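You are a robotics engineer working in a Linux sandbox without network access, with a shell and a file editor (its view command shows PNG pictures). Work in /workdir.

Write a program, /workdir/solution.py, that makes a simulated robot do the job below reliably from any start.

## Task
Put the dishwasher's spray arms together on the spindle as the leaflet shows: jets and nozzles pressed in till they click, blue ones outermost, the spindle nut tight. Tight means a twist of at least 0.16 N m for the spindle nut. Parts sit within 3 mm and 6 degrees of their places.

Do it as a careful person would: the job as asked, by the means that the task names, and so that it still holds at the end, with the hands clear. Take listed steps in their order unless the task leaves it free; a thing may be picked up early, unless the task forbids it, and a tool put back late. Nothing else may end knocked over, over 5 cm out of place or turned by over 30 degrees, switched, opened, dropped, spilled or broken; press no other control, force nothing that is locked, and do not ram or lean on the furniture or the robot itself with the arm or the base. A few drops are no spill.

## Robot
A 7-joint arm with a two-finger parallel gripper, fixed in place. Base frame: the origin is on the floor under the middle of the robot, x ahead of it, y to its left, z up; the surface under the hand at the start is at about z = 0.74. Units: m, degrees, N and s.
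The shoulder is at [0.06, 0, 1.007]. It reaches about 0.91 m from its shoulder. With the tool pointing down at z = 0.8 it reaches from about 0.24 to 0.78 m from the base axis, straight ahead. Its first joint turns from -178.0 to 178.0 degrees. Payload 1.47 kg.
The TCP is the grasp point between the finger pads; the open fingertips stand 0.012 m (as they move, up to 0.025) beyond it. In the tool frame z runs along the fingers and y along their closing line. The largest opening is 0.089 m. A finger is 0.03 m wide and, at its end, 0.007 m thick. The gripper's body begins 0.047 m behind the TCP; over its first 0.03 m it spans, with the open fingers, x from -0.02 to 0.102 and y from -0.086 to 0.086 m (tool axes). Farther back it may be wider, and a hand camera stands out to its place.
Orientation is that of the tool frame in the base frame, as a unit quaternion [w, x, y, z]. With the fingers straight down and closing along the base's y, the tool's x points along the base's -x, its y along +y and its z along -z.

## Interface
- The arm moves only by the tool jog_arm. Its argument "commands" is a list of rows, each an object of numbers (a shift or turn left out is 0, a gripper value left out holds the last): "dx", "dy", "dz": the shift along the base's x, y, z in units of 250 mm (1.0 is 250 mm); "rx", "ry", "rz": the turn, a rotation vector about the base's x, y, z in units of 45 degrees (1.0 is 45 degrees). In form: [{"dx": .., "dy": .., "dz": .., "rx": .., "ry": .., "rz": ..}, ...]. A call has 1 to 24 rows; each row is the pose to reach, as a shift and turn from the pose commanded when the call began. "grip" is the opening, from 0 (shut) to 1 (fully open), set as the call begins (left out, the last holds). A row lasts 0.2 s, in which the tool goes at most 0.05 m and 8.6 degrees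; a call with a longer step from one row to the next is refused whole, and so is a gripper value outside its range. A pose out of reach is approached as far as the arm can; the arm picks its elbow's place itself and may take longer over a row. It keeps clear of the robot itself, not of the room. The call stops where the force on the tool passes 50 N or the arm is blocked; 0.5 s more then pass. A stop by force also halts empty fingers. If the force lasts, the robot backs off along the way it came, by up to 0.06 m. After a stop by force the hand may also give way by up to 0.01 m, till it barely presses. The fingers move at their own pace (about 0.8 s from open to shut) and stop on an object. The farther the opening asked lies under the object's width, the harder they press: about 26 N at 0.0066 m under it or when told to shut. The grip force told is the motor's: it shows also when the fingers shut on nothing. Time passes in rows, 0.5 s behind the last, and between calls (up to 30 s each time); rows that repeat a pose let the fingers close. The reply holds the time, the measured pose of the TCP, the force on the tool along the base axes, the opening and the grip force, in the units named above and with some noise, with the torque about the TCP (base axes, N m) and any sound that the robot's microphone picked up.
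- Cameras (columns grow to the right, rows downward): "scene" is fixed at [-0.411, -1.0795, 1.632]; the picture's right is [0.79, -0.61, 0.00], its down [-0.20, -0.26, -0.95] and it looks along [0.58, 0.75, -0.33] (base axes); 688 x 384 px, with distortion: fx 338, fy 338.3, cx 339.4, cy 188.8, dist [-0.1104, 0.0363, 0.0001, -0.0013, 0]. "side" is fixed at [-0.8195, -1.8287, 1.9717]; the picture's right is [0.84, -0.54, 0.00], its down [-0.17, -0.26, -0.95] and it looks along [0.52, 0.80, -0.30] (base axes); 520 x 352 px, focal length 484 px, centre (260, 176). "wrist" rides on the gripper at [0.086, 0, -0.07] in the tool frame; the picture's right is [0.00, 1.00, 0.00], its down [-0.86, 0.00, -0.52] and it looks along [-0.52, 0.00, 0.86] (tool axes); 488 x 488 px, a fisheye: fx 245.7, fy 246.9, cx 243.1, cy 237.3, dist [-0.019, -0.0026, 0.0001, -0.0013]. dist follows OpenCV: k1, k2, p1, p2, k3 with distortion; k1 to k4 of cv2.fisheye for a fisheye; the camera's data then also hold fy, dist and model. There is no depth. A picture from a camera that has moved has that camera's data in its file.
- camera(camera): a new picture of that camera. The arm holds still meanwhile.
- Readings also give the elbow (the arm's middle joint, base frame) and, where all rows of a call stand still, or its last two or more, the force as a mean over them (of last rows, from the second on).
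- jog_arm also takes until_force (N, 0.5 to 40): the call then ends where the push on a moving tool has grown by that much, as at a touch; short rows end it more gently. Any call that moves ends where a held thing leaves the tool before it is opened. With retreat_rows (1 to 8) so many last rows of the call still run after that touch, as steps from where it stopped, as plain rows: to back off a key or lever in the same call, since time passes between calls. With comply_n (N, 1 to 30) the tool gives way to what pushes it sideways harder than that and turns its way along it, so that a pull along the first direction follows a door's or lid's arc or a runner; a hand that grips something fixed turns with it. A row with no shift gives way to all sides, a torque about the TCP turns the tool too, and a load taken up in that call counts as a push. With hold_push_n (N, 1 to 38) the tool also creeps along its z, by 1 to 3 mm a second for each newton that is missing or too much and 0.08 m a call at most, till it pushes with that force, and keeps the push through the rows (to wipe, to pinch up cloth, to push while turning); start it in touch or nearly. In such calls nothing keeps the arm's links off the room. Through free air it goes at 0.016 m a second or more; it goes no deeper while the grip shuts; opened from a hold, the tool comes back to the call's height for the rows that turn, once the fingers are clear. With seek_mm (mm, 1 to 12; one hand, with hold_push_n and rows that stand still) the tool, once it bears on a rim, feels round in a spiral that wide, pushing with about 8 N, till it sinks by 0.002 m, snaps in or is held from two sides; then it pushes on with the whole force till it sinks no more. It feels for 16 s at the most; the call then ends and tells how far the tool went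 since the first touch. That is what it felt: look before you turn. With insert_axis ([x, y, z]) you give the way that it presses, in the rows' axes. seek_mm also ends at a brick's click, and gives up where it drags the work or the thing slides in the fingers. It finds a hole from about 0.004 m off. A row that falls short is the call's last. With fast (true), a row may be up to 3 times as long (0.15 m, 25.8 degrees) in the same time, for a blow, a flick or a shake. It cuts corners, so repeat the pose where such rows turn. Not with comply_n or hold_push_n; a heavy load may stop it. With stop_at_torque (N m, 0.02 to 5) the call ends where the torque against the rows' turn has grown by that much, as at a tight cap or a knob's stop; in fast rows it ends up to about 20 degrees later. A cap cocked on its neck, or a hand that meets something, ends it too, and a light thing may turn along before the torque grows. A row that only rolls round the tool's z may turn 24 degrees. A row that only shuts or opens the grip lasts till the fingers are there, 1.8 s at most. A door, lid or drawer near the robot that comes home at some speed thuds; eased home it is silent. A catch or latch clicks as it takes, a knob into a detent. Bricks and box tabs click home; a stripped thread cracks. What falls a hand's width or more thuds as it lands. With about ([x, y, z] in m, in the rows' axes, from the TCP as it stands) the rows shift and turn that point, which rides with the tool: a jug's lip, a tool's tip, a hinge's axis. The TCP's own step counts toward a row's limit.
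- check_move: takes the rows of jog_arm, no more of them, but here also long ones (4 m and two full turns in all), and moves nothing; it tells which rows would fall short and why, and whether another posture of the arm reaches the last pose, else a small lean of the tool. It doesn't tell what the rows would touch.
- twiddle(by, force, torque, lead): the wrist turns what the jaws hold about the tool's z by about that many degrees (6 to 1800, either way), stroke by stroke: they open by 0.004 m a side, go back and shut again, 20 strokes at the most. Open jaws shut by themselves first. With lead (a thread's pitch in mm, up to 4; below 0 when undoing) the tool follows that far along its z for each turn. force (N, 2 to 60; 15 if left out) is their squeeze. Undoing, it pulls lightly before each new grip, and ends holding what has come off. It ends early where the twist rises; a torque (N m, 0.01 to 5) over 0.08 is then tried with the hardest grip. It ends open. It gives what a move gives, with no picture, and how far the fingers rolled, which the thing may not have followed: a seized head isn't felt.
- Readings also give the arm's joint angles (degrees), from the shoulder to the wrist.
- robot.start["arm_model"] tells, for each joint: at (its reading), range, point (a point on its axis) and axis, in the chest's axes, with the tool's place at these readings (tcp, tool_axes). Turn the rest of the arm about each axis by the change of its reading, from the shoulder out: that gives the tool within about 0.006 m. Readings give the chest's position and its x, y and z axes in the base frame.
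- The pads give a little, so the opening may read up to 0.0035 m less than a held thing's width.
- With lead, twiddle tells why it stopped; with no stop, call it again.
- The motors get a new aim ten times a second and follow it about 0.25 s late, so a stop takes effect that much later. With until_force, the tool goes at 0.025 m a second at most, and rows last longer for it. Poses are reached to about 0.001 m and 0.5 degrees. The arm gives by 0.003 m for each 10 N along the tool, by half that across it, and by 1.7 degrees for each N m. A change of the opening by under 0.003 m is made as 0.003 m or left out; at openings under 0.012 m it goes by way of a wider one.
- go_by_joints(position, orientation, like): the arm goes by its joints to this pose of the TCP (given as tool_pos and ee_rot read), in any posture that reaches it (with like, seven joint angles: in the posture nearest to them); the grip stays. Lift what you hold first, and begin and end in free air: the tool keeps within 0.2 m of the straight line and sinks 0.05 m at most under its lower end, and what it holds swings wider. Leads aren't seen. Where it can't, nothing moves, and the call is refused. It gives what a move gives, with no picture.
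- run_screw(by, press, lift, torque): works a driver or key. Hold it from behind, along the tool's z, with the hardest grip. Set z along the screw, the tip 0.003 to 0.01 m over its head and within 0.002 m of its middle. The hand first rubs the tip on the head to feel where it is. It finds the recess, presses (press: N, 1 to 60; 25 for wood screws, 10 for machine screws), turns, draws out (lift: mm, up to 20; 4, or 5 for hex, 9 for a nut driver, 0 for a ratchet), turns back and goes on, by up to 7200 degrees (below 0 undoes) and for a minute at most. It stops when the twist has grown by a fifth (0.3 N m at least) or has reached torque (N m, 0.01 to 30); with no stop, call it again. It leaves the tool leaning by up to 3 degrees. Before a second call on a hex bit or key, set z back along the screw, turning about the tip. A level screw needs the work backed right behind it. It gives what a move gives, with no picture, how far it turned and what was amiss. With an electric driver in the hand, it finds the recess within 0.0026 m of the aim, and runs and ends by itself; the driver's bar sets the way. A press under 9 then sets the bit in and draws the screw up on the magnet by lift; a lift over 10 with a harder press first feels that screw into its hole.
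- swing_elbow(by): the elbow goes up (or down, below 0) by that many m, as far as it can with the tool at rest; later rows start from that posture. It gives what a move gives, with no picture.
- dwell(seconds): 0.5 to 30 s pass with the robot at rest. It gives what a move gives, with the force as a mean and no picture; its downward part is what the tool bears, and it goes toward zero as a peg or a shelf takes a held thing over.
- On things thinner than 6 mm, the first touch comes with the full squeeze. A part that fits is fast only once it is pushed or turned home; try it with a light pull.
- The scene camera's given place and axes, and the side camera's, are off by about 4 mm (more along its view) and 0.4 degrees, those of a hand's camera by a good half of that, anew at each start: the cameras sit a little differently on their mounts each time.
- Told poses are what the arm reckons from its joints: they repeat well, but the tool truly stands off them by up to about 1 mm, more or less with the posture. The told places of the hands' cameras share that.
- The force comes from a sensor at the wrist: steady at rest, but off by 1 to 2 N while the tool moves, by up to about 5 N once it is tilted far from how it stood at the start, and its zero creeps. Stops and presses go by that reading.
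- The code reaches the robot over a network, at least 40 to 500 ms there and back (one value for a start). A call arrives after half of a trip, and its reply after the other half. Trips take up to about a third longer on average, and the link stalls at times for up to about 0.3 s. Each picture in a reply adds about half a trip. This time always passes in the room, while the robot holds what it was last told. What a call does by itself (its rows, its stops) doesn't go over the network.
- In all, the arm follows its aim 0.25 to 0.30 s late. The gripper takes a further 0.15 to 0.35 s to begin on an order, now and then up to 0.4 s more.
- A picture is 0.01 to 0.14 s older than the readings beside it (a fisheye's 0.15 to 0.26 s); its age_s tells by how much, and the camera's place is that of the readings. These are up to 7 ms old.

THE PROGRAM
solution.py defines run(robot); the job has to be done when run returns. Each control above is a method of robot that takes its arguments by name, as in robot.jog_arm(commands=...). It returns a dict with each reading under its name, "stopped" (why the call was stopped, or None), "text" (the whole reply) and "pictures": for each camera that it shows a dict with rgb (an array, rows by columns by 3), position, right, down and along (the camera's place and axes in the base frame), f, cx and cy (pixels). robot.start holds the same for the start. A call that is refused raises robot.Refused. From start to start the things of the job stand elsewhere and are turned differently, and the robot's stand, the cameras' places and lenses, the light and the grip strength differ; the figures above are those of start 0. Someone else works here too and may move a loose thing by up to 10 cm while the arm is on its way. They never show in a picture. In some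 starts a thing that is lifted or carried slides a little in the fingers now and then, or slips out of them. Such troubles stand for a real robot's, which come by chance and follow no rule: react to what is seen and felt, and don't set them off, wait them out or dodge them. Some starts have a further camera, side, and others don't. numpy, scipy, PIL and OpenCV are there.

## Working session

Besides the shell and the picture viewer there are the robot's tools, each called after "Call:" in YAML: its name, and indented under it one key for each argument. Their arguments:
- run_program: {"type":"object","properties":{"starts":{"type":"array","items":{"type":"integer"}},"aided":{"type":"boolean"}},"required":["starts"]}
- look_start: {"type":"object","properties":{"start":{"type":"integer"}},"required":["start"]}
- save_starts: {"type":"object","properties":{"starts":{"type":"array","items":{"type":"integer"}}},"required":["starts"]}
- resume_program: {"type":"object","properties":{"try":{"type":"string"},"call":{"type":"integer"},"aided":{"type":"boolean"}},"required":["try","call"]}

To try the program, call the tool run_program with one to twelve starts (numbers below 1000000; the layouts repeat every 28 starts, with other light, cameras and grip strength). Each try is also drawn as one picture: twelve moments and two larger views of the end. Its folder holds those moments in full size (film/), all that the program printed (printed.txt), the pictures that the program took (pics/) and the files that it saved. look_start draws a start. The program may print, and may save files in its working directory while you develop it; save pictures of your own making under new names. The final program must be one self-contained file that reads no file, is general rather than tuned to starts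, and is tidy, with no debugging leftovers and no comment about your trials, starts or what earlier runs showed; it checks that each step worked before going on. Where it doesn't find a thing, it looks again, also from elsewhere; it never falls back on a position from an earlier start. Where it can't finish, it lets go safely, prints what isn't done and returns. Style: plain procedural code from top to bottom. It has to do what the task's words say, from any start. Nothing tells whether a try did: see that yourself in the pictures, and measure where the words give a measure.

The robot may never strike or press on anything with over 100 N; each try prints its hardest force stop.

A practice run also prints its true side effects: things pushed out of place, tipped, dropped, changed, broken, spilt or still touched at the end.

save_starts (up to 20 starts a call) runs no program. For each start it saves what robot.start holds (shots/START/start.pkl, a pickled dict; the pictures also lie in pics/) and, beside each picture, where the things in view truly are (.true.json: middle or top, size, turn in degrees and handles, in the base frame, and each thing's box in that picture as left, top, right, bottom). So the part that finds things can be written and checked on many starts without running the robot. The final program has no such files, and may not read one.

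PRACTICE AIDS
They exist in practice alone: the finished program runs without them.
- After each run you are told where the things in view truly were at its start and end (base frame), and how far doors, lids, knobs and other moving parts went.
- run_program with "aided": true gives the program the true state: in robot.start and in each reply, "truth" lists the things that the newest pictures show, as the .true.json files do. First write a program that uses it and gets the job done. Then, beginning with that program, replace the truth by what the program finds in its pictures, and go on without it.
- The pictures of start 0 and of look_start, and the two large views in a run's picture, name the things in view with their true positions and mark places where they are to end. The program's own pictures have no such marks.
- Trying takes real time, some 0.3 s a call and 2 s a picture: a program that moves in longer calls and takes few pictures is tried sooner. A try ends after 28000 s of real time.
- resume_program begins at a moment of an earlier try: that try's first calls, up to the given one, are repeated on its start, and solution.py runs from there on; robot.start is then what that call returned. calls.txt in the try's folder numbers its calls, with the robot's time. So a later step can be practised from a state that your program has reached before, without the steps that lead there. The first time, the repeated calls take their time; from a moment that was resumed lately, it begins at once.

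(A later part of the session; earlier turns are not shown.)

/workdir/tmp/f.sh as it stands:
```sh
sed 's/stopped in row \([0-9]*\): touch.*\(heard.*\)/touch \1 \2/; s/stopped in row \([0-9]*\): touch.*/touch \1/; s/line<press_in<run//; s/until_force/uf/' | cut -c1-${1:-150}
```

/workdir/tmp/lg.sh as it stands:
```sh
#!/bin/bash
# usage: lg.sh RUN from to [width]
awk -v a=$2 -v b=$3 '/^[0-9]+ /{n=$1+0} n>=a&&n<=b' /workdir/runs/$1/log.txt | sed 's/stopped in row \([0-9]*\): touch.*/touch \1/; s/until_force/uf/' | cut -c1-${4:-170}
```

```bash
cd /workdir && tmp/lg.sh 032_start21 235 330 190 | grep -v "go_by_joints" | head -150
```

```text
235 407s line<travel<take  [ 634.7 -261.  1001.2] e[-0.2  0.3  1.2] F[-0.1, 0.5, -0.8] w32.6  
236 409s by_joints<travel<take  [539.4  50.7 846.4] e[-0.4  0.2  0.4] F[-0.1, 0.4, -0.5] w32.6   q[   3.   21.  -16.  119.   56.   68. -134.]
237 411s by_joints<travel<take  [498.9 197.5 826.3] e[0.2 0.5 0.3] F[0.0, 0.3, -0.4] w32.6   q[  10.   14.   14.  125.   -5.   42. -138.]
238 PIC look<take<fetch cpu 80
239 412s line<take<fetch  [497.8 195.6 801. ] e[-0.5 -0.2  0. ] F[0.0, 0.5, -0.4] w32.6  
240 415s line<take<fetch {'uf': 5} [498.3 195.3 765.8] e[-0.  -0.5 -0.2] F[0.0, 0.4, -0.2] w32.6  
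241 PIC look<take<fetch cpu 80
    beside 0.63 [ 0.88 -0.49 -1.45] 0.93
242 416s line<take<fetch  [499.1 195.2 765.9] e[-0.1 -0.1 -0.1] F[0.0, 0.5, -0.3] w32.6  
243 417s grip<take<fetch  [499.1 195.2 765.9] e[-0.1 -0.1 -0.1] F[0.0, 0.6, -0.3] w17.8  
244 418s line<take<fetch  [499.  195.  796.4] e[-0.2 -0.3  0.4] F[0.1, 0.4, -0.5] w17.8  
245 420s line<travel<hover  [498.9 195.  860.5] e[-0.1 -0.   0.5] F[0.0, 0.4, -0.6] w17.8  
246 424s by_joints<travel<hover  [489.3 237.6 823. ] e[-0.2 -0.3 -0.1] F[-0.2, 0.4, -0.5] w17.8   q[-17.  21.  36. 126.  38.  42. -71.]
247 426s by_joints<travel<hover  [531.6 239.9 848.6] e[ 0.3 -0.4 -0.5] F[-0.1, 0.6, -0.6] w17.8   q[-36.  29.  49. 127.  70.  39. -19.]
248 428s line<travel<hover  [531.6 239.7 900.4] e[ 0.  -0.2  0.4] F[0.0, 0.6, -0.7] w17.8  
249 431s by_joints<travel<hover  [598.8 142.7 888.2] e[ 0.2 -0.4  0.3] F[-0.3, 0.6, -0.6] w17.8   q[-62.  43.  61. 131. 107.  44.  63.]
250 434s by_joints<travel<hover  [633.3  -9.3 899.6] e[ 0.  -0.2 -0.4] F[0.0, 0.5, -0.5] w17.8   q[-86.  70.  73. 134. 143.  40. 138.]
251 435s line<travel<hover  [633.4  -9.  845.7] e[ 0.1  0.1 -0.2] F[0.0, 0.4, -0.6] w17.8  
252 PIC look<carry<set_in cpu 83
    held blue jet [0.74 0.76 0.28 0.35 0.32 0.22 0.23 0.26 0.36 0.26 0.22 0.19 0.74 0.74 0.43 0.41 0.45 0.3  0.33 0.29] [0.09 0.06 0.09] [-0.01  0.73  0.31] at [-16.59   0.06  18.56] [99.98 
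    true-est (tool) [ 1.4 -1.  -2.7] tilt true 2 est 0.9
    arm wide arm 0.65 [-0.57 -0.48  0.07] 90.77 [ 0.65 -0.15]
253 436s line<enter<set_in  [631.2  -7.7 837.5] e[ 0.5 -0.1  0.1] F[0.0, 0.4, -0.5] w17.8  
254 439s line<lower<enter {'uf': 8} [632.   -8.4 819.8] e[ 1.3 -0.8 18.6] F[0.2, -0.3, 2.2] w17.8 touch 10
    high 9.72
255 PIC look<tip_from<enter cpu 84
    held blue jet [0.63 0.65 0.28 0.27 0.21 0.27 0.25 0.29 0.23 0.26 0.22 0.32 0.66 0.63 0.34 0.36 0.38 0.25 0.23 0.21] [ 0.   -0.11  0.  ] [ 0.    0.23 -0.11] at [-16.59  -0.06  18.56] [99.
    true-est (tool) [ 1.6 -0.2 -2.3] tilt true 4 est 4.0
    arm wide arm 0.66 [-1.11 -1.56  1.33] 90.23 [-2.85 -0.61]
    tip [-0.15 -0.75 -3.43] axis [ 1.05  0.01 57.29]
256 442s line<lower<set_in {'uf': 19} [634.5  -7.9 819.2] e[ 2.5  0.5 29.4] F[-0.1, -0.2, 3.0] w17.8 touch 10
257 443s line<set_in<press_in  [634.4  -9.2 819.5] e[ 1.  -0.3  0.2] F[0.1, -0.7, 3.4] w17.8  
258 444s grip<let_go<set_in  [634.3  -9.3 819.4] e[ 0.9 -0.4  0.1] F[0.1, 0.4, -0.6] w26.3  
259 445s line<set_in<press_in  [632.9  -8.8 847. ] e[-0.5  0.1 -2.3] F[0.1, 0.4, -0.6] w26.3  
260 446s line<set_in<press_in  [634.1  -9.6 850. ] e[ 0.7 -0.7  0.7] F[0.0, 0.3, -0.6] w26.3  
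261 448s grip<push_home<press_in  [634.1  -9.6 849.9] e[ 0.7 -0.7  0.6] F[0.1, 0.3, -0.5] w0.0  
262 450s line<travel<hover  [ 634.3   -9.7 1000.6] e[ 0.2 -0.1  0.6] F[-0.3, 0.3, -0.5] w0.0  
263 453s by_joints<travel<hover  [664.2 102.1 884.1] e[ 0.   0.  -0.1] F[-0.2, 0.0, -0.2] w0.0   q[-46.  42.  43. 111.  80.  50. 114.]
264 455s by_joints<travel<hover  [652.1  -4.2 940.8] e[0.5 0.1 0.8] F[-0.2, 0.3, -0.4] w0.0   q[-0. 25. -0. 89.  0. 66. 90.]
265 456s line<travel<hover  [651.   -4.  878.2] e[-0.6  0.3  0. ] F[0.0, 0.4, -0.2] w0.0  
266 PIC look<push_home<press_in cpu 85
    arm wide arm 0.76 [-1.56 -0.61 -0.14] 89.26 [-0.03 -0.39]
267 458s line<push_home<press_in  [651.8  -0.5 853.3] e[-0.2  0.8  0.1] F[0.1, 0.1, -0.3] w0.0  
268 463s line<lower<push_home {'uf': 22} [655.2  -1.4 818.3] e[ 3.2 -0.1 10.1] F[-1.3, 0.5, 13.0] w0.0  
269 465s line<push_home<press_in  [655.3  -1.6 835.9] e[ 0.1 -0.2  0.3] F[-0.1, 0.4, -0.2] w0.0  
270 466s line<push_home<press_in  [655.   -1.3 861.4] e[-0.3  0.3  0.5] F[0.1, 0.2, -0.1] w0.0  
271 467s by_joints<travel<hover  [651.5  -4.2 875.9] e[-0.5  0.8 -0.4] F[-0.1, 0.3, -0.3] w0.0   q[ 1. 28. -1. 94.  1. 58. 89.]
272 PIC look<push_home<press_in cpu 85
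    arm wide arm 0.73 [-1.7  -0.3   0.02] 88.61 [ 0.19 -0.41]
273 468s line<push_home<press_in  [653.   -0.7 853.9] e[-0.6  0.3  0.2] F[-0.1, 0.3, -0.3] w0.0  
274 474s line<lower<push_home {'uf': 29} [656.9  -0.7 818.5] e[3.3 0.3 9.8] F[-1.1, 0.8, 12.5] w0.0  
275 476s line<push_home<press_in  [656.2  -1.1 835.3] e[-0.7 -0.4 -0.5] F[0.1, 0.2, -0.4] w0.0  
276 477s line<push_home<press_in  [656.3  -1.  860. ] e[ 0.1  0.1 -0.3] F[0.0, 0.1, -0.1] w0.0  
277 478s by_joints<travel<hover  [653.5  -5.2 876.7] e[-0.1 -0.5 -0.1] F[0.0, -0.1, 0.1] w0.0   q[ 1. 29. -2. 93.  1. 58. 89.]
278 PIC look<push_home<press_in cpu 86
    arm wide arm 0.79 [-1.82 -1.35 -0.01] 87.70 [ 0.47 -0.44]
279 479s line<push_home<press_in  [655.4  -2.1 854.3] e[-0.5  0.  -0.2] F[-0.2, 0.3, -0.4] w0.0  
280 485s line<lower<push_home {'uf': 36} [658.9  -1.9 818.5] e[3.  0.2 9. ] F[-0.6, 0.3, 12.4] w0.0  
281 487s line<push_home<press_in  [659.3  -2.4 835.8] e[ 0.4 -0.5 -0. ] F[0.1, 0.1, -0.3] w0.0  
282 488s line<push_home<press_in  [659.2  -2.3 861.4] e[-0.1  0.1  0.6] F[0.3, 0.4, -0.1] w0.0  
283 489s line<travel<look_at_arms  [659.1  -2.2 939.7] e[-0.1  0.1 -0.3] F[0.1, 0.1, -0.3] w0.0  
284 491s by_joints<travel<look_at_arms  [ 525.8 -113.5 1233.5] e[ 0.3 -0.2 -0.1] F[0.1, 0.3, -0.1] w0.0   q[ 42. -23. -35. 101. -36.  76.  58.]
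285 493s by_joints<travel<look_at_arms  [ 556.5 -155.1  971. ] e[-0.3 -0.8  0.3] F[0.1, 0.2, -0.1] w0.0   q[ 86. -70. -73. 115. -71.  83.  26.]
286 496s grip<look_at_arms<push_home  [ 556.8 -154.1  971.2] e[-0.   0.2  0.5] F[0.1, 0.1, -0.3] w88.8  
287 PIC look<look_at_arms<push_home cpu 86
    arm wide arm 0.69 [-0.98 -0.02  1.22] 87.25 [-0.28 -0.26]
    proud blue jet 0.34 [0.47 0.01 7.9 ]
    PRINT blue jet: the blue jet does not click
288 498s free_hand<run<run {'seconds': 1} [ 556.7 -154.2  971.2] e F[0.1, 0.2, -0.1] w88.8  
289 499s by_joints<travel<look_at_arms  [ 556.7 -154.2  971.2] e[-0.1  0.1  0.5] F[0.1, 0.2, -0.1] w88.8   q[ 87. -70. -73. 115. -71.  83.  26.]
290 500s grip<look_at_arms<take_stock  [ 556.7 -154.2  971.2] e[-0.1  0.1  0.5] F[0.1, 0.2, -0.2] w88.8  
291 PIC look<look_at_arms<take_stock cpu 86
    arm wide arm 0.66 [-0.95 -0.63  0.4 ] 87.29 [ 0.07 -0.24]
292 501s grip<scan<take_stock  [ 556.7 -154.2  971.2] e[-0.1  0.1  0.5] F[0.1, 0.1, -0.1] w88.8  
293 503s by_joints<travel<scan  [ 508.7 -251.9 1252.8] e[0.8 0.4 0.3] F[0.1, 0.2, -0.1] w88.8   q[ 24. -15. -40.  92. -25.  72. -12.]
294 504s by_joints<travel<scan  [ 616.7 -420.1  939.9] e[-0.1 -0.1 -0.8] F[-0.1, 0.4, -0.1] w88.8   q[-33.  39. -10.  70.  19.  61. -48.]
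295 PIC look<scan<take_stock cpu 87
296 506s line<scan<take_stock  [ 616.6 -234.   941.4] e[-0.2  0.3  0.7] F[0.1, 0.2, -0.2] w88.8  
297 PIC look<scan<take_stock cpu 87
298 508s line<scan<take_stock  [616.8 -14.4 940.3] e[-0.  -0.1 -0.4] F[0.3, 0.3, -0.2] w88.8  
299 PIC look<scan<take_stock cpu 87
300 510s line<scan<take_stock  [616.4 186.1 940.7] e[-0.4  0.4  0. ] F[0.1, 0.4, -0.2] w88.8  
301 PIC look<scan<take_stock cpu 87
302 512s line<scan<take_stock  [421.1 185.5 937. ] e[-0.5 -0.2 -0.4] F[0.0, 0.4, -0.3] w88.8  
303 PIC look<scan<take_stock cpu 87
304 514s line<scan<take_stock  [421.5 -14.8 937.3] e[-0.1 -0.5 -0.1] F[0.1, 0.4, -0.3] w88.8  
305 PIC look<scan<take_stock cpu 87
306 516s line<scan<take_stock  [ 421.9 -234.7  937.3] e[ 0.3 -0.4 -0.1] F[0.2, 0.7, -0.2] w88.8  
307 PIC look<scan<take_stock cpu 87
308 518s line<scan<take_stock  [ 422.  -420.3  937.4] e[ 0.4 -0.3 -0. ] F[0.0, 0.1, 0.1] w88.8  
309 PIC look<scan<take_stock cpu 87
    locate narrow arm 0.77
    narrow arm [90. 36.  0.] Rz 1.00 m 0.00
    spacer [ -22. -203.   12.] Rz 1.00 m 1.58
    nut [-231. -119.    9.] Rz 1.00 m 1.58
    blue jet [ -7. 414.   9.] Rz -0.01 m 1.47
    nozzle [-214.  118.    8.] Rz -0.02 m 1.44
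    nozzle [-73.  47.   7.] Rz -0.00 m 1.39
    nozzle [-232.   33.    8.] Rz -0.01 m 1.36
    nozzle [ 20. 207.   7.] Rz -0.02 m 1.34
    STEP ('blue jet', 'wide arm', array([0.15, 0.  , 0.02]))
310 527s by_joints<travel<look_at_arms  [ 556.1 -154.6  970.4] e[-0.7 -0.3 -0.3] F[-0.1, -0.2, -0.2] w88.8   q[ 68.  19. -93. 120.  33.  51. -41.]
311 528s grip<look_at_arms<press_in  [ 556.5 -154.1  970.4] e[-0.3  0.2 -0.3] F[0.1, 0.3, 0.0] w88.8  
312 PIC look<look_at_arms<press_in cpu 94
    arm wide arm 0.68 [-0.77  0.2   0.31] 87.32 [-0.05 -0.16]
    proud blue jet 0.36 [-0.5  -0.17  4.08]
    TAKE blue jet [644.34 259.89 749.01] axis [-0.03 -1.   -0.01] tool [ 0.    0.09 -1.  ] total 2.63 False
313 530s grip<take<fetch  [ 556.4 -154.1  970.4] e[-0.4  0.2 -0.3] F[0.1, 0.2, -0.1] w31.4  
314 534s by_joints<travel<take  [643.9 243.7 826.9] e[ 0.   0.  -0.3] F[-0.1, 0.3, -0.2] w31.4   q[ 29.  39. -10.  86.  14.  54. 105.]
315 PIC look<take<fetch cpu 94
316 535s line<take<fetch  [643.2 242.1 802.1] e[-0.8 -0.  -0.1] F[0.0, 0.3, -0.2] w31.4  
317 537s line<take<fetch {'uf': 5} [643.7 242.4 767.6] e[-0.3  0.3  0.4] F[0.2, 0.3, 0.0] w31.4  
318 PIC look<take<fetch cpu 95
    beside 0.73 [-0.04 -0.34  0.59] 0.95
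319 539s grip<take<fetch  [643.7 242.4 767.7] e[-0.3  0.3  0.5] F[0.2, 0.2, 0.0] w18.1  
320 540s line<take<fetch  [643.9 242.2 797.5] e[-0.1  0.1  0.3] F[0.0, 0.3, -0.3] w18.1  
321 542s line<travel<hover  [643.7 242.  860.3] e[-0.2 -0.2  0.3] F[0.1, 0.4, -0.3] w18.1  
322 543s by_joints<travel<hover  [634.4 242.3 809.8] e[-0.4 -0.4 -0.1] F[0.1, 0.4, -0.3] w18.1   q[ -1.  40.  14.  97.  51.  50. 113.]
323 546s by_joints<travel<hover  [686.2 135.2 879.3] e[-0.5  0.4  0.7] F[-0.2, 0.5, -0.4] w18.1   q[-46.  45.  50. 114. 108.  39. 128.]
324 548s by_joints<travel<hover  [639.9  -8.8 940.8] e[-0.3  0.1  0.8] F[0.0, 0.3, -0.4] w18.1   q[-88.  60.  80. 132. 157.  31. 137.]
325 549s line<travel<hover  [640.   -8.2 845.3] e[-0.2  0.7 -0.3] F[-0.1, 0.5, -0.2] w18.1  
326 PIC look<carry<set_in cpu 96
    held blue jet [0.68 0.67 0.64 0.23 0.22 0.3  0.21 0.29 0.32 0.28 0.26 0.17 0.69 0.62 0.29 0.38 0.23 0.32 0.32 0.26] [-0.11  0.06 -0.07] [-0.01  0.77 -0.06] at [-16.12   0.06  19.57] [99.
    true-est (tool) [-0.7 -0.8 -0.4] tilt true 0 est 1.0
    arm wide arm 0.63 [-0.95 -1.2   0.09] 87.73 [ 0.85 -0.1 ]
327 550s line<enter<set_in  [639.5  -8.5 840. ] e[ 0.2 -0.3  0.3] F[0.1, 0.6, -0.3] w18.1  
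328 554s line<lower<enter {'uf': 8} [640.2  -8.8 815.8] e[ 0.9 -0.6 12.9] F[0.0, 0.3, 2.3] w18.1 touch 12
    high 4.06
329 556s line<lower<set_in {'uf': 19} [643.6  -9.  813.7] e[ 3.4 -0.2 27.9] F[-0.4, -0.1, 3.4] w18.1 touch 10
330 558s line<set_in<press_in  [634.   -9.2 819.3] e[-0.3 -0.4 -1.7] F[0.3, -0.7, 0.6] w18.1  
```

```bash
cd /workdir && cat tmp/m2.py; ls runs/032_start21 | head -80 | tr '\n' ' '; cat runs/032_start21/printed.txt
```

```text
import sys,glob,pickle,cv2,numpy as np
run=sorted(glob.glob(f'/workdir/runs/{sys.argv[1]}*'),key=len)[0]; x,y,s=map(int,sys.argv[2].split(',')); out=int(sys.argv[3]); cols=int(sys.argv[4]); ims=[]
for n in sys.argv[5:]:
    im=pickle.load(open(f'{run}/p{n}.pkl','rb'))['pictures']['wrist']['rgb']
    im=cv2.resize(np.ascontiguousarray(im[y:y+s,x:x+s,::-1]),(out,out),interpolation=cv2.INTER_CUBIC); cv2.putText(im,n,(5,18),0,0.6,(0,0,255),2); ims.append(im)
while len(ims)%cols: ims.append(ims[0]*0)
cv2.imwrite('/workdir/tmp/a.png',np.vstack([np.hstack(ims[r:r+cols]) for r in range(0,len(ims),cols)]))
calls.txt film film.png log.txt p10.pkl p104.pkl p117.pkl p12.pkl p120.pkl p127.pkl p14.pkl p140.pkl p143.pkl p145.pkl p149.pkl p152.pkl p154.pkl p158.pkl p16.pkl p161.pkl p166.pkl p174.pkl p177.pkl p18.pkl p186.pkl p20.pkl p202.pkl p205.pkl p210.pkl p217.pkl p22.pkl p220.pkl p226.pkl p238.pkl p241.pkl p25.pkl p252.pkl p255.pkl p266.pkl p272.pkl p278.pkl p28.pkl p287.pkl p291.pkl p295.pkl p297.pkl p299.pkl p3.pkl p301.pkl p303.pkl p305.pkl p307.pkl p309.pkl p312.pkl p315.pkl p318.pkl p326.pkl p339.pkl p34.pkl p342.pkl p344.pkl p346.pkl p348.pkl p350.pkl p352.pkl p354.pkl p356.pkl p359.pkl p362.pkl p368.pkl p374.pkl p382.pkl p386.pkl p390.pkl p392.pkl p394.pkl p396.pkl p398.pkl p400.pkl p402.pkl blue jet: the blue jet does not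 click
blue jet: no blue jet is to be seen
blue jet: the blue jet does not click
blue jet: the blue jet does not click
blue jet: the blue jet does not click
blue jet: the blue jet does not click
nozzle: the hand cannot turn the wide arm
nut: the hand cannot turn the wide arm
nut: the hand cannot turn the wide arm
```

```bash
cd /workdir && python3 tmp/m2.py 032_start21 94,60,300 500 3 252 255 266 272 278 287
```

```text
(no output)
```

View /workdir/tmp/a.png

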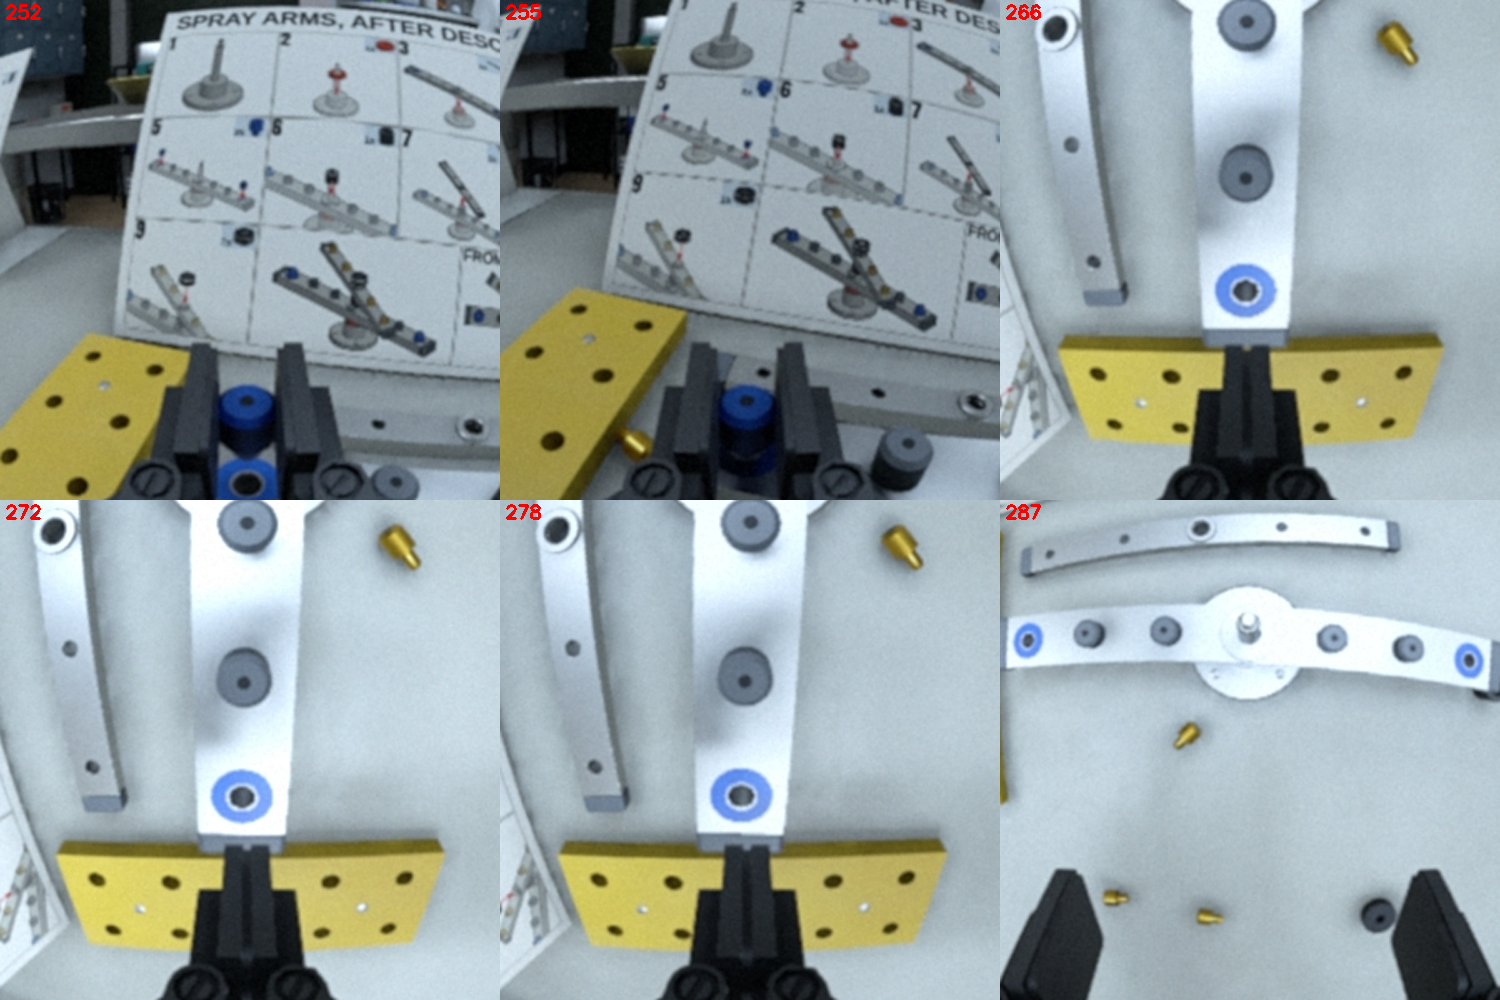

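```bash
cd /workdir && tmp/lg.sh 032_start21 330 900 150 | grep -v "travel\|PIC\|scan<\|grip<\|  arm wide\|true-est\|  held\| Rz \|  arm narrow" | tmp/f.sh 140 | head -190
```

```text
330 558s line<set_in<press_in  [634.   -9.2 819.3] e[-0.3 -0.4 -1.7] F[0.3, -0.7, 0.6] w18.1  
332 560s line<set_in<press_in  [634.1  -8.6 849. ] e[-0.2  0.2 -2. ] F[0.0, 0.5, -0.4] w26.3  
333 561s line<set_in<press_in  [634.4  -8.6 851.1] e[0.1 0.2 0.1] F[0.0, 0.3, -0.6] w26.3  
    STEP ('blue jet', 'wide arm', array([-0.15,  0.  ,  0.02]))
    PRINT blue jet: no blue jet is to be seen
334 562s free_hand<run<run {'seconds': 1} [634.4  -8.7 851.1] e F[0.1, 0.3, -0.5] w26.3  
335 564s line<free_hand<run  [634.1  -8.3 881.2] e[-0.3  0.4  0.1] F[0.2, 0.5, -0.4] w26.3  
    locate narrow arm 0.78
    STEP ('blue jet', 'wide arm', array([-0.15,  0.  ,  0.02]))
    proud blue jet 0.43 [-0.07 -0.15  2.78]
363 604s line<push_home<press_in  [ 648.3 -307.5  852.9] e[-0.7  0.4 -0.3] F[0.0, 0.0, -0.1] w0.0  
364 609s line<lower<push_home {'uf': 22} [ 652.3 -308.1  818.7] e[ 3.3 -0.2 10.5] F[-1.0, 1.8, 13.4] w0.0  
365 612s line<push_home<press_in  [ 652.7 -308.1  836.2] e[0.4 0.  0.2] F[-0.2, 0.3, -0.1] w0.0  
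366 613s line<push_home<press_in  [ 653.  -308.1  861.3] e[0.3 0.  0.1] F[-0.2, 0.2, 0.1] w0.0  
369 615s line<push_home<press_in  [ 650.7 -306.9  853.1] e[ 0.   0.3 -0.1] F[-0.1, 0.3, 0.2] w0.0  
370 621s line<lower<push_home {'uf': 29} [ 653.3 -307.7  818.6] e[ 2.6 -0.5 10.4] F[-1.1, 1.7, 13.8] w0.0  
371 623s line<push_home<press_in  [ 653.6 -307.7  835.7] e[ 0.3  0.  -0.2] F[-0.1, 0.3, -0.1] w0.0  
372 624s line<push_home<press_in  [ 653.1 -307.4  860.7] e[-0.5  0.3  0. ] F[-0.1, 0.3, -0.1] w0.0  
375 626s line<push_home<press_in  [ 651.8 -307.   853. ] e[-0.1  0.2 -0.2] F[-0.1, 0.4, 0.2] w0.0  
376 631s line<lower<push_home {'uf': 36} [ 654.8 -307.1  818.6] e[ 2.9  0.1 10.4] F[-1.2, 1.8, 13.7] w0.0  
377 634s line<push_home<press_in  [ 654.7 -307.6  835.9] e[-0.1 -0.5 -0. ] F[-0.3, 0.3, -0.1] w0.0  
378 634s line<push_home<press_in  [ 654.9 -307.3  861.2] e[0.2 0.3 0.3] F[-0.1, 0.4, 0.2] w0.0  
    proud blue jet 0.44 [-0.29 -0.29  3.1 ]
    PRINT blue jet: the blue jet does not click
383 642s free_hand<run<run {'seconds': 1} [ 556.9 -154.   970.5] e F[-0.2, 0.4, 0.2] w88.8  
    locate narrow arm 0.78
    STEP ('blue jet', 'wide arm', array([-0.15,  0.  ,  0.02]))
413 681s line<push_home<press_in  [ 653.8 -307.9  852.8] e[ 0.3 -0.  -0.4] F[-0.1, 0.2, 0.1] w0.0  
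414 686s line<lower<push_home {'uf': 22} [ 657.  -307.5  818.6] e[ 3.5  0.4 10.4] F[-1.1, 2.7, 13.0] w0.0  
415 689s line<push_home<press_in  [ 657.2 -308.1  835.9] e[ 0.2 -0.6 -0. ] F[-0.1, 0.1, -0.1] w0.0  
416 690s line<push_home<press_in  [ 657.5 -308.   861.2] e[0.3 0.1 0.3] F[0.0, 0.3, 0.0] w0.0  
419 694s line<push_home<press_in  [ 656.9 -307.5  853. ] e[ 0.4  0.1 -0.3] F[-0.1, 0.2, 0.0] w0.0  
420 699s line<lower<push_home {'uf': 29} [ 659.3 -307.5  818.6] e[ 2.8  0.1 10.3] F[-0.9, 1.3, 13.5] w0.0  
421 701s line<push_home<press_in  [ 659.3 -307.7  835.6] e[ 0.  -0.2 -0.3] F[0.0, 0.0, 0.0] w0.0  
422 702s line<push_home<press_in  [ 659.7 -307.5  861. ] e[0.4 0.2 0.4] F[-0.2, 0.2, 0.0] w0.0  
425 705s line<push_home<press_in  [ 659.7 -306.7  855.3] e[-0.5  0.1 -0.1] F[0.1, 0.0, 0.1] w0.0  
426 710s line<lower<push_home {'uf': 36} [ 662.8 -306.2  819.1] e[2.6 0.6 8.7] F[-0.9, 2.3, 10.7] w0.0  
427 712s line<push_home<press_in  [ 663.  -306.4  835.8] e[ 0.2 -0.2 -0.6] F[0.0, 0.2, -0.1] w0.0  
428 713s line<push_home<press_in  [ 663.3 -306.3  861.2] e[0.3 0.1 0.4] F[-0.1, 0.1, 0.1] w0.0  
    proud blue jet 0.47 [-0.67  0.16  4.08]
    PRINT blue jet: the blue jet does not click
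433 721s free_hand<run<run {'seconds': 1} [ 557.1 -154.1  970.5] e F[0.1, 0.1, 0.1] w88.8  
    locate narrow arm 0.76
    STEP ('blue jet', 'wide arm', array([-0.15,  0.  ,  0.02]))
458 756s line<push_home<press_in  [ 660.4 -307.1  852.7] e[ 0.   0.4 -0.5] F[0.4, 0.3, -0.1] w0.0  
459 761s line<lower<push_home {'uf': 22} [ 663.3 -307.3  818.5] e[ 2.9  0.2 10.3] F[-0.3, 1.1, 11.3] w0.0  
460 763s line<push_home<press_in  [ 663.8 -307.4  835.6] e[ 0.5 -0.1 -0.2] F[0.3, 0.1, -0.2] w0.0  
461 765s line<push_home<press_in  [ 663.5 -307.3  859.9] e[-0.3  0.1 -0.7] F[0.3, 0.2, 0.1] w0.0  
464 768s line<push_home<press_in  [ 663.  -306.4  855.4] e[-0.3  0.3  0.1] F[0.5, 0.1, -0.4] w0.0  
465 773s line<lower<push_home {'uf': 29} [ 665.3 -306.7  818.9] e[ 2.  -0.   8.6] F[-0.2, 1.2, 10.7] w0.0  
466 775s line<push_home<press_in  [ 665.1 -306.9  835.6] e[-0.2 -0.2 -0.6] F[0.5, 0.2, -0.4] w0.0  
467 776s line<push_home<press_in  [ 665.5 -306.7  861.1] e[0.4 0.2 0.5] F[0.3, 0.1, -0.1] w0.0  
470 779s line<push_home<press_in  [ 664.6 -307.1  854.1] e[-0.2 -0.4 -0.8] F[0.4, 0.1, -0.3] w0.0  
471 784s line<lower<push_home {'uf': 36} [ 667.2 -306.9  818.6] e[ 2.4 -0.2  8.7] F[0.1, 1.3, 11.4] w0.0  
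472 786s line<push_home<press_in  [ 666.9 -307.1  835.9] e[-0.3 -0.2 -0. ] F[0.4, 0.1, -0.4] w0.0  
473 787s line<push_home<press_in  [ 667.  -307.3  860.7] e[ 0.1 -0.2 -0.2] F[0.5, 0.2, -0.3] w0.0  
    proud blue jet 0.42 [-0.65  0.09  4.06]
    PRINT blue jet: the blue jet does not click
478 796s free_hand<run<run {'seconds': 1} [ 556.9 -154.5  971.1] e F[0.2, 0.0, -0.4] w88.8  
    locate narrow arm 0.79
    STEP ('blue jet', 'wide arm', array([-0.15,  0.  ,  0.02]))
508 832s line<push_home<press_in  [ 664.9 -306.8  852.6] e[-0.1 -0.2 -0.6] F[0.3, 0.0, -0.5] w0.0  
509 837s line<lower<push_home {'uf': 22} [ 668.  -307.1  818.6] e[ 3.  -0.5 10.4] F[-0.6, 0.7, 11.5] w0.0  
510 839s line<push_home<press_in  [ 667.8 -306.9  835.9] e[-0.2  0.2 -0. ] F[0.2, -0.1, -0.4] w0.0  
511 840s line<push_home<press_in  [ 667.4 -307.4  861.3] e[-0.4 -0.5  0.4] F[0.2, -0.1, -0.4] w0.0  
514 843s line<push_home<press_in  [ 667.7 -307.1  853.3] e[-0.  -0.2 -0.7] F[0.6, -0.3, -0.5] w0.0  
515 848s line<lower<push_home {'uf': 29} [ 670.3 -306.8  818.8] e[2.6 0.1 9.8] F[-0.5, 1.8, 11.8] w0.0  
516 850s line<push_home<press_in  [ 670.6 -307.   836.3] e[ 0.3 -0.2  0.2] F[0.3, -0.1, -0.3] w0.0  
517 851s line<push_home<press_in  [ 670.7 -307.8  861.8] e[ 0.1 -0.8  0.5] F[0.4, 0.1, -0.3] w0.0  
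520 854s line<push_home<press_in  [ 670.5 -303.7  853.1] e[ 0.6  0.9 -0.8] F[0.4, 0.1, -0.3] w0.0  
521 860s line<lower<push_home {'uf': 36} [ 672.9 -303.6  818.6] e[3.  1.  9.7] F[-0.8, 2.3, 13.2] w0.0  
522 862s line<push_home<press_in  [ 673.  -303.3  835.2] e[ 0.1  0.3 -0.7] F[0.3, -0.2, -0.4] w0.0  
523 863s line<push_home<press_in  [ 673.2 -302.9  860.3] e[0.2 0.4 0.1] F[0.2, -0.1, -0.1] w0.0  
    proud blue jet 0.39 [ 0.63 -0.31  1.44]
    PRINT blue jet: the blue jet does not click
528 871s free_hand<run<run {'seconds': 1} [ 556.8 -154.   970.7] e F[0.4, -0.2, -0.4] w88.8  
    locate narrow arm 0.77
    STEP ('blue jet', 'wide arm', array([-0.15,  0.  ,  0.02]))
    TAKE blue jet [662.19 -19.57 751.96] axis [ 0. -0. -1.] tool [-0.17 -0.04 -0.98] total 4.18 False
554 912s line<take<move_aside  [674.5 -15.7 803.1] e[-0.2  0.  -0.2] F[0.3, 0.1, -0.3] w25.2  
555 914s line<take<move_aside {'uf': 5} [675.2 -15.6 768. ] e[ 0.5  0.1 -0.3] F[0.5, 0.1, -0.2] w25.2  
    beside 0.74 [-0.01 -0.79 -0.  ] 0.00
557 916s line<take<move_aside  [674.7 -16.6 768.6] e[ 0.  -0.1  0.3] F[0.4, 0.2, -0.3] w25.2  
559 918s line<take<move_aside  [674.7 -16.6 798.7] e[ 0.  -0.1  0.4] F[0.5, 0.1, -0.6] w17.8  
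564 930s line<lay_down<move_aside {'uf': 5} [490.8   5.3 771.9] e[-0.5 -0.4  0.9] F[0.5, 0.3, 1.9] w17.8  
566 932s line<lay_down<move_aside  [490.4   5.6 810.7] e[-0.5  0.2  0.3] F[0.0, 0.1, -1.1] w29.6  
572 943s line<turn_arm<square_arms {'uf': 5} [628.    5.6 817.2] e[-0.4  0.5 -0.1] F[0.2, 0.2, -0.5] w51.4  
574 946s line<turn_arm<square_arms  [639.6   6.2 817.6] e[-0.1 -0.1  0.3] F[-0.8, 1.0, -0.3] w38.1  
575 947s line<turn_arm<square_arms  [650.7   6.3 817.7] e[-0.2 -0.4  0.4] F[-0.4, 0.5, 0.1] w38.1  
577 950s line<turn_arm<square_arms  [650.7   6.5 857.8] e[-0.2 -0.2  0.5] F[0.2, 0.1, -0.7] w52.5  
    TAKE blue jet [499.25   5.29 752.24] axis [ 0.89 -0.   -0.45] tool [ 0. -0. -1.] total 0.14 False
    changed [494.57   5.41 748.88] [ 1.   -0.   -0.02]
    TAKE blue jet [494.57   5.41 748.88] axis [ 1.   -0.   -0.02] tool [-0.09  0.   -1.  ] total 1.45 False
587 965s line<take<fetch  [511.2   6.1 802. ] e[-0.2  0.  -0.2] F[0.0, 0.2, -0.1] w31.8  
588 967s line<take<fetch {'uf': 5} [511.2   6.1 767.6] e[-0.2  0.   0.4] F[0.2, 0.1, -0.2] w31.8  
    beside 0.63 [ 0.06 -0.21  0.14] 0.26
591 970s line<take<fetch  [511.3   6.  797.2] e[-0.1 -0.1 -0. ] F[0.3, 0.0, -0.3] w17.8  
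596 980s line<enter<set_in  [ 637.  -319.3  836.6] e[-0.1  0.2  0.2] F[0.0, 0.0, -0.5] w17.8  
597 982s line<lower<enter {'uf': 8} [ 638.2 -320.   814.5] e[ 1.1 -0.5 12.4] F[0.1, -0.7, 2.2] w17.8 touch 12
    high 3.51
598 985s line<lower<set_in {'uf': 19} [ 641.3 -320.2  812.7] e[ 3.1 -0.2 28.2] F[-0.5, 0.0, 3.7] w17.8 touch 12
599 986s line<set_in<press_in  [ 639.6 -318.3  819.8] e[-0.6 -0.2 -1.7] F[0.4, -0.1, 1.1] w17.8  
601 989s line<set_in<press_in  [ 639.9 -318.2  849.4] e[-0.3 -0.1 -2.1] F[0.0, 0.3, -0.2] w26.3  
602 990s line<set_in<press_in  [ 639.8 -317.9  851. ] e[-0.4  0.2 -0.5] F[0.0, 0.3, -0.3] w26.3  
    STEP ('spacer', None, None)
    TAKE spacer [ 628.   -358.23  751.72] axis [0. 0. 1.] tool [ 0.  0. -1.] total 0.08 False
613 1007s line<take<fetch  [ 628.2 -358.9  800.3] e[ 0.1 -0.  -0.5] F[0.5, 0.0, 0.0] w38.1  
614 1010s line<take<fetch {'uf': 5} [ 628.1 -358.8  765.5] e[-0.   0.1 -0.3] F[0.4, 0.0, 0.0] w38.1  
    beside 0.05 [-0.41 -0.43 -0.73] 0.00
616 1011s line<take<fetch  [ 628.1 -358.6  825.9] e[0.  0.2 0.4] F[0.3, 0.3, -0.4] w38.1  
    TAKE spacer [ 628.11 -358.87  751.97] axis [0. 0. 1.] tool [-0. -0. -1.] total 0.08 False
622 1021s line<take<fetch  [ 628.2 -358.6  800.6] e[-0.3 -0.3 -0.2] F[0.6, 0.1, -0.1] w38.1  
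623 1024s line<take<fetch {'uf': 5} [ 628.7 -358.3  765.6] e[ 0.2 -0.  -0.2] F[0.6, 0.2, 0.0] w38.1  
    beside 0.81 [ 0.68  0.61 -1.12] 0.00
625 1025s line<take<fetch  [ 628.9 -357.2  765.8] e[-0.3  0.5  0. ] F[0.5, 0.0, 0.0] w38.1  
627 1027s line<take<fetch  [ 629.7 -357.4  796.2] e[0.5 0.3 0.4] F[0.3, 0.2, -0.1] w23.3  
632 1032s line<thread_on<run  [ 650.9 -154.8  900.8] e[-0.4 -0.2 -0.1] F[0.4, 0.2, 0.0] w23.3  
633 1034s line<lower<thread_on {'uf': 7} [ 650.9 -154.3  875. ] e[-0.4  0.3 46.9] F[0.2, 0.4, -0.1] w23.3 touch 8
    seated [-0.48  0.26 39.07]
634 1043s bear_down<seek<thread_on {'hold_push_n': 5.7, 'insert_axis': [0, 0, -1], 'seek_mm': 4} [ 649.8 -153.7  834.6] e F[1.3, -0.3, 0.6] 
635 1044s line<lower<thread_on {'uf': 7} [ 649.8 -153.6  834.6] e[0.  0.1 6.7] F[0.8, -0.1, 0.8] w23.3 touch 3
    seated [-1.24  0.88 -1.32]
637 1046s line<thread_on<run  [ 650.5 -153.8  864.9] e[ 0.7 -0.2  0.4] F[0.5, 0.2, -0.2] w35.5  
    STEP ('narrow arm', None, None)
    TAKE narrow arm [ 740.87 -119.45  740.25] axis [0. 0. 1.] tool [-0.  0. -1.] total 0.02 False
    arm again 0.86
642 1058s line<take<fetch  [ 739.9 -119.2  800.2] e[ 0.1 -0.  -0.6] F[0.6, 0.1, 0.1] w38.5  
643 1060s line<take<fetch {'uf': 5} [ 739.5 -119.1  765.5] e[-0.3  0.1 -0.3] F[0.5, 0.4, 0.2] w38.5  
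    beside 0.74 [-0.01 -0.05  0.25] 0.00
646 1062s line<take<fetch  [ 739.8 -119.3  795.5] e[-0.  -0.1 -0.3] F[0.5, 0.2, -1.8] w24.1  
651 1068s line<thread_on<run  [ 651.7 -154.5  898.5] e[-0.  -0.3 -0.5] F[0.5, 0.1, -1.4] w24.1  
652 1070s line<lower<thread_on {'uf': 7} [ 651.4 -154.4  875.3] e[-0.3 -0.2 24.7] F[-0.1, 0.5, -1.7] w24.1 touch 7
    seated [-0.43 -0.22 17.26]
653 1077s bear_down<seek<thread_on {'hold_push_n': 4.6, 'insert_axis': [0, 0, -1], 'seek_mm': 4} [ 650.  -154.   858.9] e F[2.1, 0.0, -1.3] 
654 1078s line<lower<thread_on {'uf': 7} [ 650.  -154.1  858.9] e[ 0.  -0.1  8.9] F[0.4, 0.1, 0.2] w24.1 touch 3
    seated [-1.58  0.16  0.86]
656 1080s line<thread_on<run  [ 650.2 -154.2  888.9] e[ 0.2 -0.1  0. ] F[0.4, 0.3, 0.0] w35.5  
    STEP ('nozzle', 'narrow arm', array([0.06, 0.  , 0.01]))
    TAKE nozzle [436.94 -35.6  747.62] axis [-0.04  1.   -0.  ] tool [-0.  0. -1.] total 2.72 False
661 1087s line<take<fetch  [435.8 -21.2 800.8] e[-0.  -0.1 -0.2] F[0.7, 0.3, 0.0] w28.9  
662 1089s line<take<fetch {'uf': 5} [435.6 -20.7 765.8] e[-0.2  0.4 -0.2] F[0.9, 0.3, 0.1] w28.9  
    beside 0.84 [0.27 0.38 0.64] 0.42
665 1091s line<take<fetch  [436.1 -21.1 796. ] e[0.3 0.  0. ] F[0.5, 0.2, 0.0] w14.8  
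671 1102s line<enter<set_in  [662.1 -96.9 880.1] e[-0.4 -0.1  0.4] F[0.8, 0.3, -0.2] w14.8  
672 1104s line<lower<enter {'uf': 5} [663.5 -96.8 870. ] e[ 1. -0. 20.] F[0.7, 0.3, 1.3] w14.8 touch 6
    high 10.98
    tip [-4.35  0.17 -0.11] axis [ 0.66 -0.19 57.3 ]
    deck 4.34 0.57
674 1107s bear_down<slide<enter {'hold_push_n': 2.7, 'insert_axis': [0, 0, -1]} [664.1 -95.9 869.6] e F[0.0, -1.1, 2.6] w14.8  
675 1109s bear_down<slide<enter {'hold_push_n': 2.7, 'insert_axis': [0, 0, -1]} [665.9 -93.  868.4] e F[-0.4, -1.8, 2.0] w14.8  
676 1110s slide<enter<set_in  [665.1 -92.6 868.1] e F[0.7, -1.0, 2.1] w14.8  
677 1112s line<lower<enter {'uf': 5} [665.2 -93.1 864.3] e[ 0.1 -0.5  8.2] F[0.9, -0.1, 1.6] w14.8 touch 7
    tip [-0.07  0.32 -5.08] axis [ 0.79 -0.54 57.29]
679 1116s line<lower<set_in {'uf': 19} [667.2 -94.9 857.1] e[ 2.  -1.8 22.8] F[0.3, 0.1, 3.9] w14.8 touch 13
680 1117s line<set_in<press_in  [665.5 -95.5 861.6] e[ 0.1 -0.3 -1.8] F[0.5, -0.5, -0.6] w14.8  
681 1118s line<set_in<press_in  [665.4 -95.3 863.6] e[-0.  -0.1  0.2] F[0.7, 0.2, -1.2] w14.8  
683 1120s line<set_in<press_in  [665.3 -95.  893.8] e[-0.1  0.2  0.4] F[1.0, 0.3, -0.3] w23.3  
    STEP ('nozzle', 'narrow arm', array([-0.06,  0.  ,  0.01]))
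    TAKE nozzle [ 418.39 -121.42  747.48] axis [ 0.19  0.98 -0.01] tool [ 0.  0. -1.] total 2.88 False
689 1130s line<take<fetch  [ 421.2 -107.1  800.9] e[-0.5 -0.7 -0.1] F[0.8, 0.1, 0.2] w29.2  
690 1132s line<take<fetch {'uf': 5} [ 421.9 -106.4  766.3] e[ 0.2 -0.   0.3] F[0.7, 0.2, -0.1] w29.2  
    beside 0.83 [ 0.05 -0.1  -0.07] 0.31
693 1134s line<take<fetch  [ 422.2 -106.5  796.1] e[ 0.5 -0.1  0.1] F[0.8, 0.1, -0.3] w14.8  
    REFUSED go_by_joints it found no way there; nothing moved [71.10502349239673, 57.44528232831895, -87.43091528963858, 133.87006174384183,
700 1145s line<enter<set_in  [ 603.9 -193.4  880. ] e[ 0.1 -0.3  0.4] F[0.9, 0.0, 0.0] w14.8  
701 1147s line<lower<enter {'uf': 5} [ 604.2 -193.9  869.8] e[ 0.4 -0.8 20. ] F[0.9, 0.0, 1.3] w14.8 touch 6
    high 11.04
    tip [-4.59 -0.3  -0.58] axis [-1.48 -0.49 57.28]
    deck 4.58 0.96
703 1149s bear_down<slide<enter {'hold_push_n': 2.9, 'insert_axis': [0, 0, -1]} [ 603.3 -194.6  869.3] e F[1.9, 1.7, 2.8] w14.8  
704 1151s bear_down<slide<enter {'hold_push_n': 2.9, 'insert_axis': [0, 0, -1]} [ 602.8 -198.5  868.4] e F[1.4, 1.3, 1.1] w14.8  
705 1152s slide<enter<set_in  [ 602.3 -197.8  867.9] e F[1.1, 0.4, 0.8] w14.8  
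706 1154s line<lower<enter {'uf': 5} [ 602.8 -198.3  864.5] e[ 0.5 -0.5  8.6] F[1.0, 0.2, 0.9] w14.8 touch 6
    tip [-0.27 -0.16 -4.55] axis [-1.58 -0.09 57.28]
708 1157s line<lower<set_in {'uf': 19} [ 604.2 -198.4  857.9] e[ 1.4 -0.1 23.4] F[1.0, 0.6, 3.7] w14.8 touch 13
709 1159s line<set_in<press_in  [ 604.4 -195.7  861.4] e[-1.8  0.5 -1.6] F[1.1, 0.2, 0.3] w14.8  
710 1160s line<set_in<press_in  [ 605.7 -196.   862.9] e[-0.5  0.2 -0.1] F[1.1, 0.1, -0.3] w14.8  
712 1162s line<set_in<press_in  [ 605.6 -195.6  892.7] e[-0.6  0.6 -0.3] F[0.9, 0.2, -0.1] w23.7  
    STEP ('nozzle', 'narrow arm', array([0.12, 0.  , 0.01]))
    TAKE nozzle [ 579.3  -106.76  747.57] axis [ 0.69 -0.72 -0.02] tool [ 0.06  0.06 -1.  ] total 0.17 False
720 1177s line<take<move_aside  [ 577.3 -108.9  802. ] e[ 0.1  0.1 -0.1] F[0.7, 0.6, -0.1] w37.7  
721 1180s line<take<move_aside {'uf': 5} [ 577.7 -109.3  767.6] e[ 0.5 -0.3  0.5] F[0.7, 0.5, 0.0] w37.7  
    beside 0.88 [-0.5  -0.3   0.87] 0.84
724 1182s line<take<move_aside  [ 577.1 -108.7  797.9] e[-0.1  0.3  0.8] F[0.7, 0.6, -0.4] w22.9  
728 1188s line<lay_down<move_aside {'uf': 5} [ 499.3 -115.   767.6] e[ 0.2 -0.2  2.8] F[0.7, 0.5, 0.2] w22.9 touch 11
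730 1190s line<lay_down<move_aside  [ 498.9 -114.9  807.1] e[-0.4  0.1 -0.5] F[0.6, 0.5, -0.1] w34.8  
    TAKE nozzle [ 500.37 -114.24  748.29] axis [ 0.5  -0.87 -0.  ] tool [ 0. -0. -1.] total 0.72 False
735 1197s line<take<fetch  [ 505.7 -129.   800.9] e[-0.3 -0.3 -0.1] F[0.4, 0.5, -0.2] w28.9  
736 1199s line<take<fetch {'uf': 5} [ 505.9 -128.5  765.6] e[-0.1  0.2 -0.4] F[0.8, 0.7, -0.1] w28.9  
    beside 0.84 [-0.39 -0.32  0.31] 0.59
```

```bash
cd /workdir && cat tmp/ent.py; cat dev.py | head -80
```

```text
import sys,glob,re
for pat in sys.argv[1:]:
  for f in sorted(glob.glob(f'/workdir/runs/{pat}*/log.txt')):
    out=[];cur=None
    for l in open(f):
        m=re.search(r"STEP \('([a-z ]+)', (?:'[a-z ]+', array\(\[ ?(-?[\d.]+))?",l)
        if m: cur=[f'{m[1]} {m[2]}:']; out.append(cur) if m[2] else None
        elif cur is None: continue
        elif l.startswith('    high'): cur.append('| h%.1f'%float(l.split()[1]))
        elif l.startswith('    tip'): cur.append('[%s]'%' '.join('%.1f'%float(x) for x in re.findall(r'\[([^\]]*)\]',l)[0].split()))
        elif l.startswith('    deck'): cur.append('d%.1f/%.1f'%tuple(map(float,l.split()[1:3])))
        elif 'seek<' in l: cur.append('SEEK')
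        elif 'PIC look<push_home' in l: cur.append('PUSH')
        elif 'PRINT' in l: cur.append('!'+l.split('PRINT')[1].strip()[:50])
        if 'heard: snap' in l: cur.append('snap@'+l.split()[0])
        if 'heard: pop' in l: cur.append('POP')
    print(f.split('/')[3])
    for c in out:
        if 'nozzle' in c[0] or len(c)!=3: print('  ',*c)
import pickle, builtins, time
np.set_printoptions(precision=2,suppress=True,linewidth=200)
_log=open('log.txt','w'); _n=[0,0]
def note(*a):
    _log.write('    '+' '.join('%.2f'%x if isinstance(x,float) else str(x) for x in a)+'\n'); _log.flush()
def print(*a,**k):
    builtins.print(*a,**k); note('PRINT',*a)
_STD=('time_s','tool_pos','ee_rot','wrist_f','moment','width','grip_f','joint','elbow','chest','stopped','mean force')
_NAMES={'ring':'bearing ring','spacer':'spacer sleeve','nut':'spindle nut','grey jet':'grey wash jet','blue jet':'blue drive jet','nozzle':'brass rinse nozzle','wide arm':'wide wash arm','narrow arm':'narrow rinse arm'}
class Spy:
    def __init__(s,robot): s.r=robot; s.Refused=robot.Refused; s.start=robot.start; s.truth=robot.start.get('truth',[])
    def __getattr__(s,name):
        def f(**kw):
            import sys
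            fr=sys._getframe(1); who=[]; aim=fr.f_locals.get('aim')
            while fr and len(who)<3:
                if fr.f_code.co_name not in('command','<listcomp>','do_step'): who.append(fr.f_code.co_name)
                fr=fr.f_back
            try: r=getattr(s.r,name)(**kw)
            except s.Refused as e: note('REFUSED',name,e,kw.get('like'),joints()); raise
            _n[0]+=1
            if name=='camera':
                s.truth=r.get('truth',[]); W={k:v for k,v in WORLD.items() if k!='robot'}
                pickle.dump(dict(r,pose=WORLD['now'],world=W),open(f'p{_n[0]}.pkl','wb')); _log.write(f'{_n[0]} PIC {"<".join(who)} cpu {time.process_time():.0f}\n')
            else:
                extra=[l[:400] for l in r['text'].split('\n') if l and not l.startswith(_STD)]
                opt={k:v for k,v in kw.items() if k not in('commands','position','orientation','like','grip')}
                err='' if aim is None else np.round((r['tool_pos']-aim[0])/MM,1)
                _log.write(f"{_n[0]} {r['time_s']:.0f}s {'<'.join(who)} {opt or ''} {np.round(np.array(r['tool_pos'])/MM,1)} e{err} F{r['wrist_force']} w{r['width']*1e3:.1f} {(r['stopped'] or '').replace('the force on the tool changed by as much as was asked','touch')[:200]} {extra or ''}"+(f" q{np.round(r['joint angles'])}" if name=='go_by_joints' else '')+'\n')
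            _log.flush(); return r
        return f
def show(*names):
    for t in WORLD['robot'].truth:
        if any(n in t['name'] for n in names) and t['centre'][2]>0.77 and 'leaf' not in t['name']: note('T',t['name'],t['centre'],t['yaw'],t['tilt'],t['foot_top_z'])
def check_held():
    h=WORLD['held']; p,R=held_pose(); c=middle_of(dict(h,p=p,R=R))+(R[:,2]*ARMS[h['kind']]['top']/2*MM if h['kind'] in ARMS else 0)
    T=[t for t in WORLD['robot'].truth if t['name']==_NAMES[h['kind']]]
    if not T: return 'no truth'
    t=min(T,key=lambda t:norm(c-t['centre'])); return f"true-est (tool) {np.round((t['centre']-c)@pose()[1]/MM,1)} tilt true {t['tilt']} est {angle_between(R[:,2],Z):.1f}"
def overview():
    return '\n    '.join(f"{p['kind']} {np.round((middle_of(p)-WORLD['spindle'])/MM)} Rz {p['R'][2,2]:.2f} m {p.get('merit',0):.2f}" for p in loose_parts())
_run=run
def run(robot):
    import os
    note('cwd',os.getcwd()); _run(Spy(robot))
def resume(robot,run,n):
    WORLD.update(pickle.load(open(f'/workdir/runs/{run}/p{n}.pkl','rb'))['world']); WORLD.update(robot=Spy(robot),now=robot.start); WORLD['aim']=pose()
```

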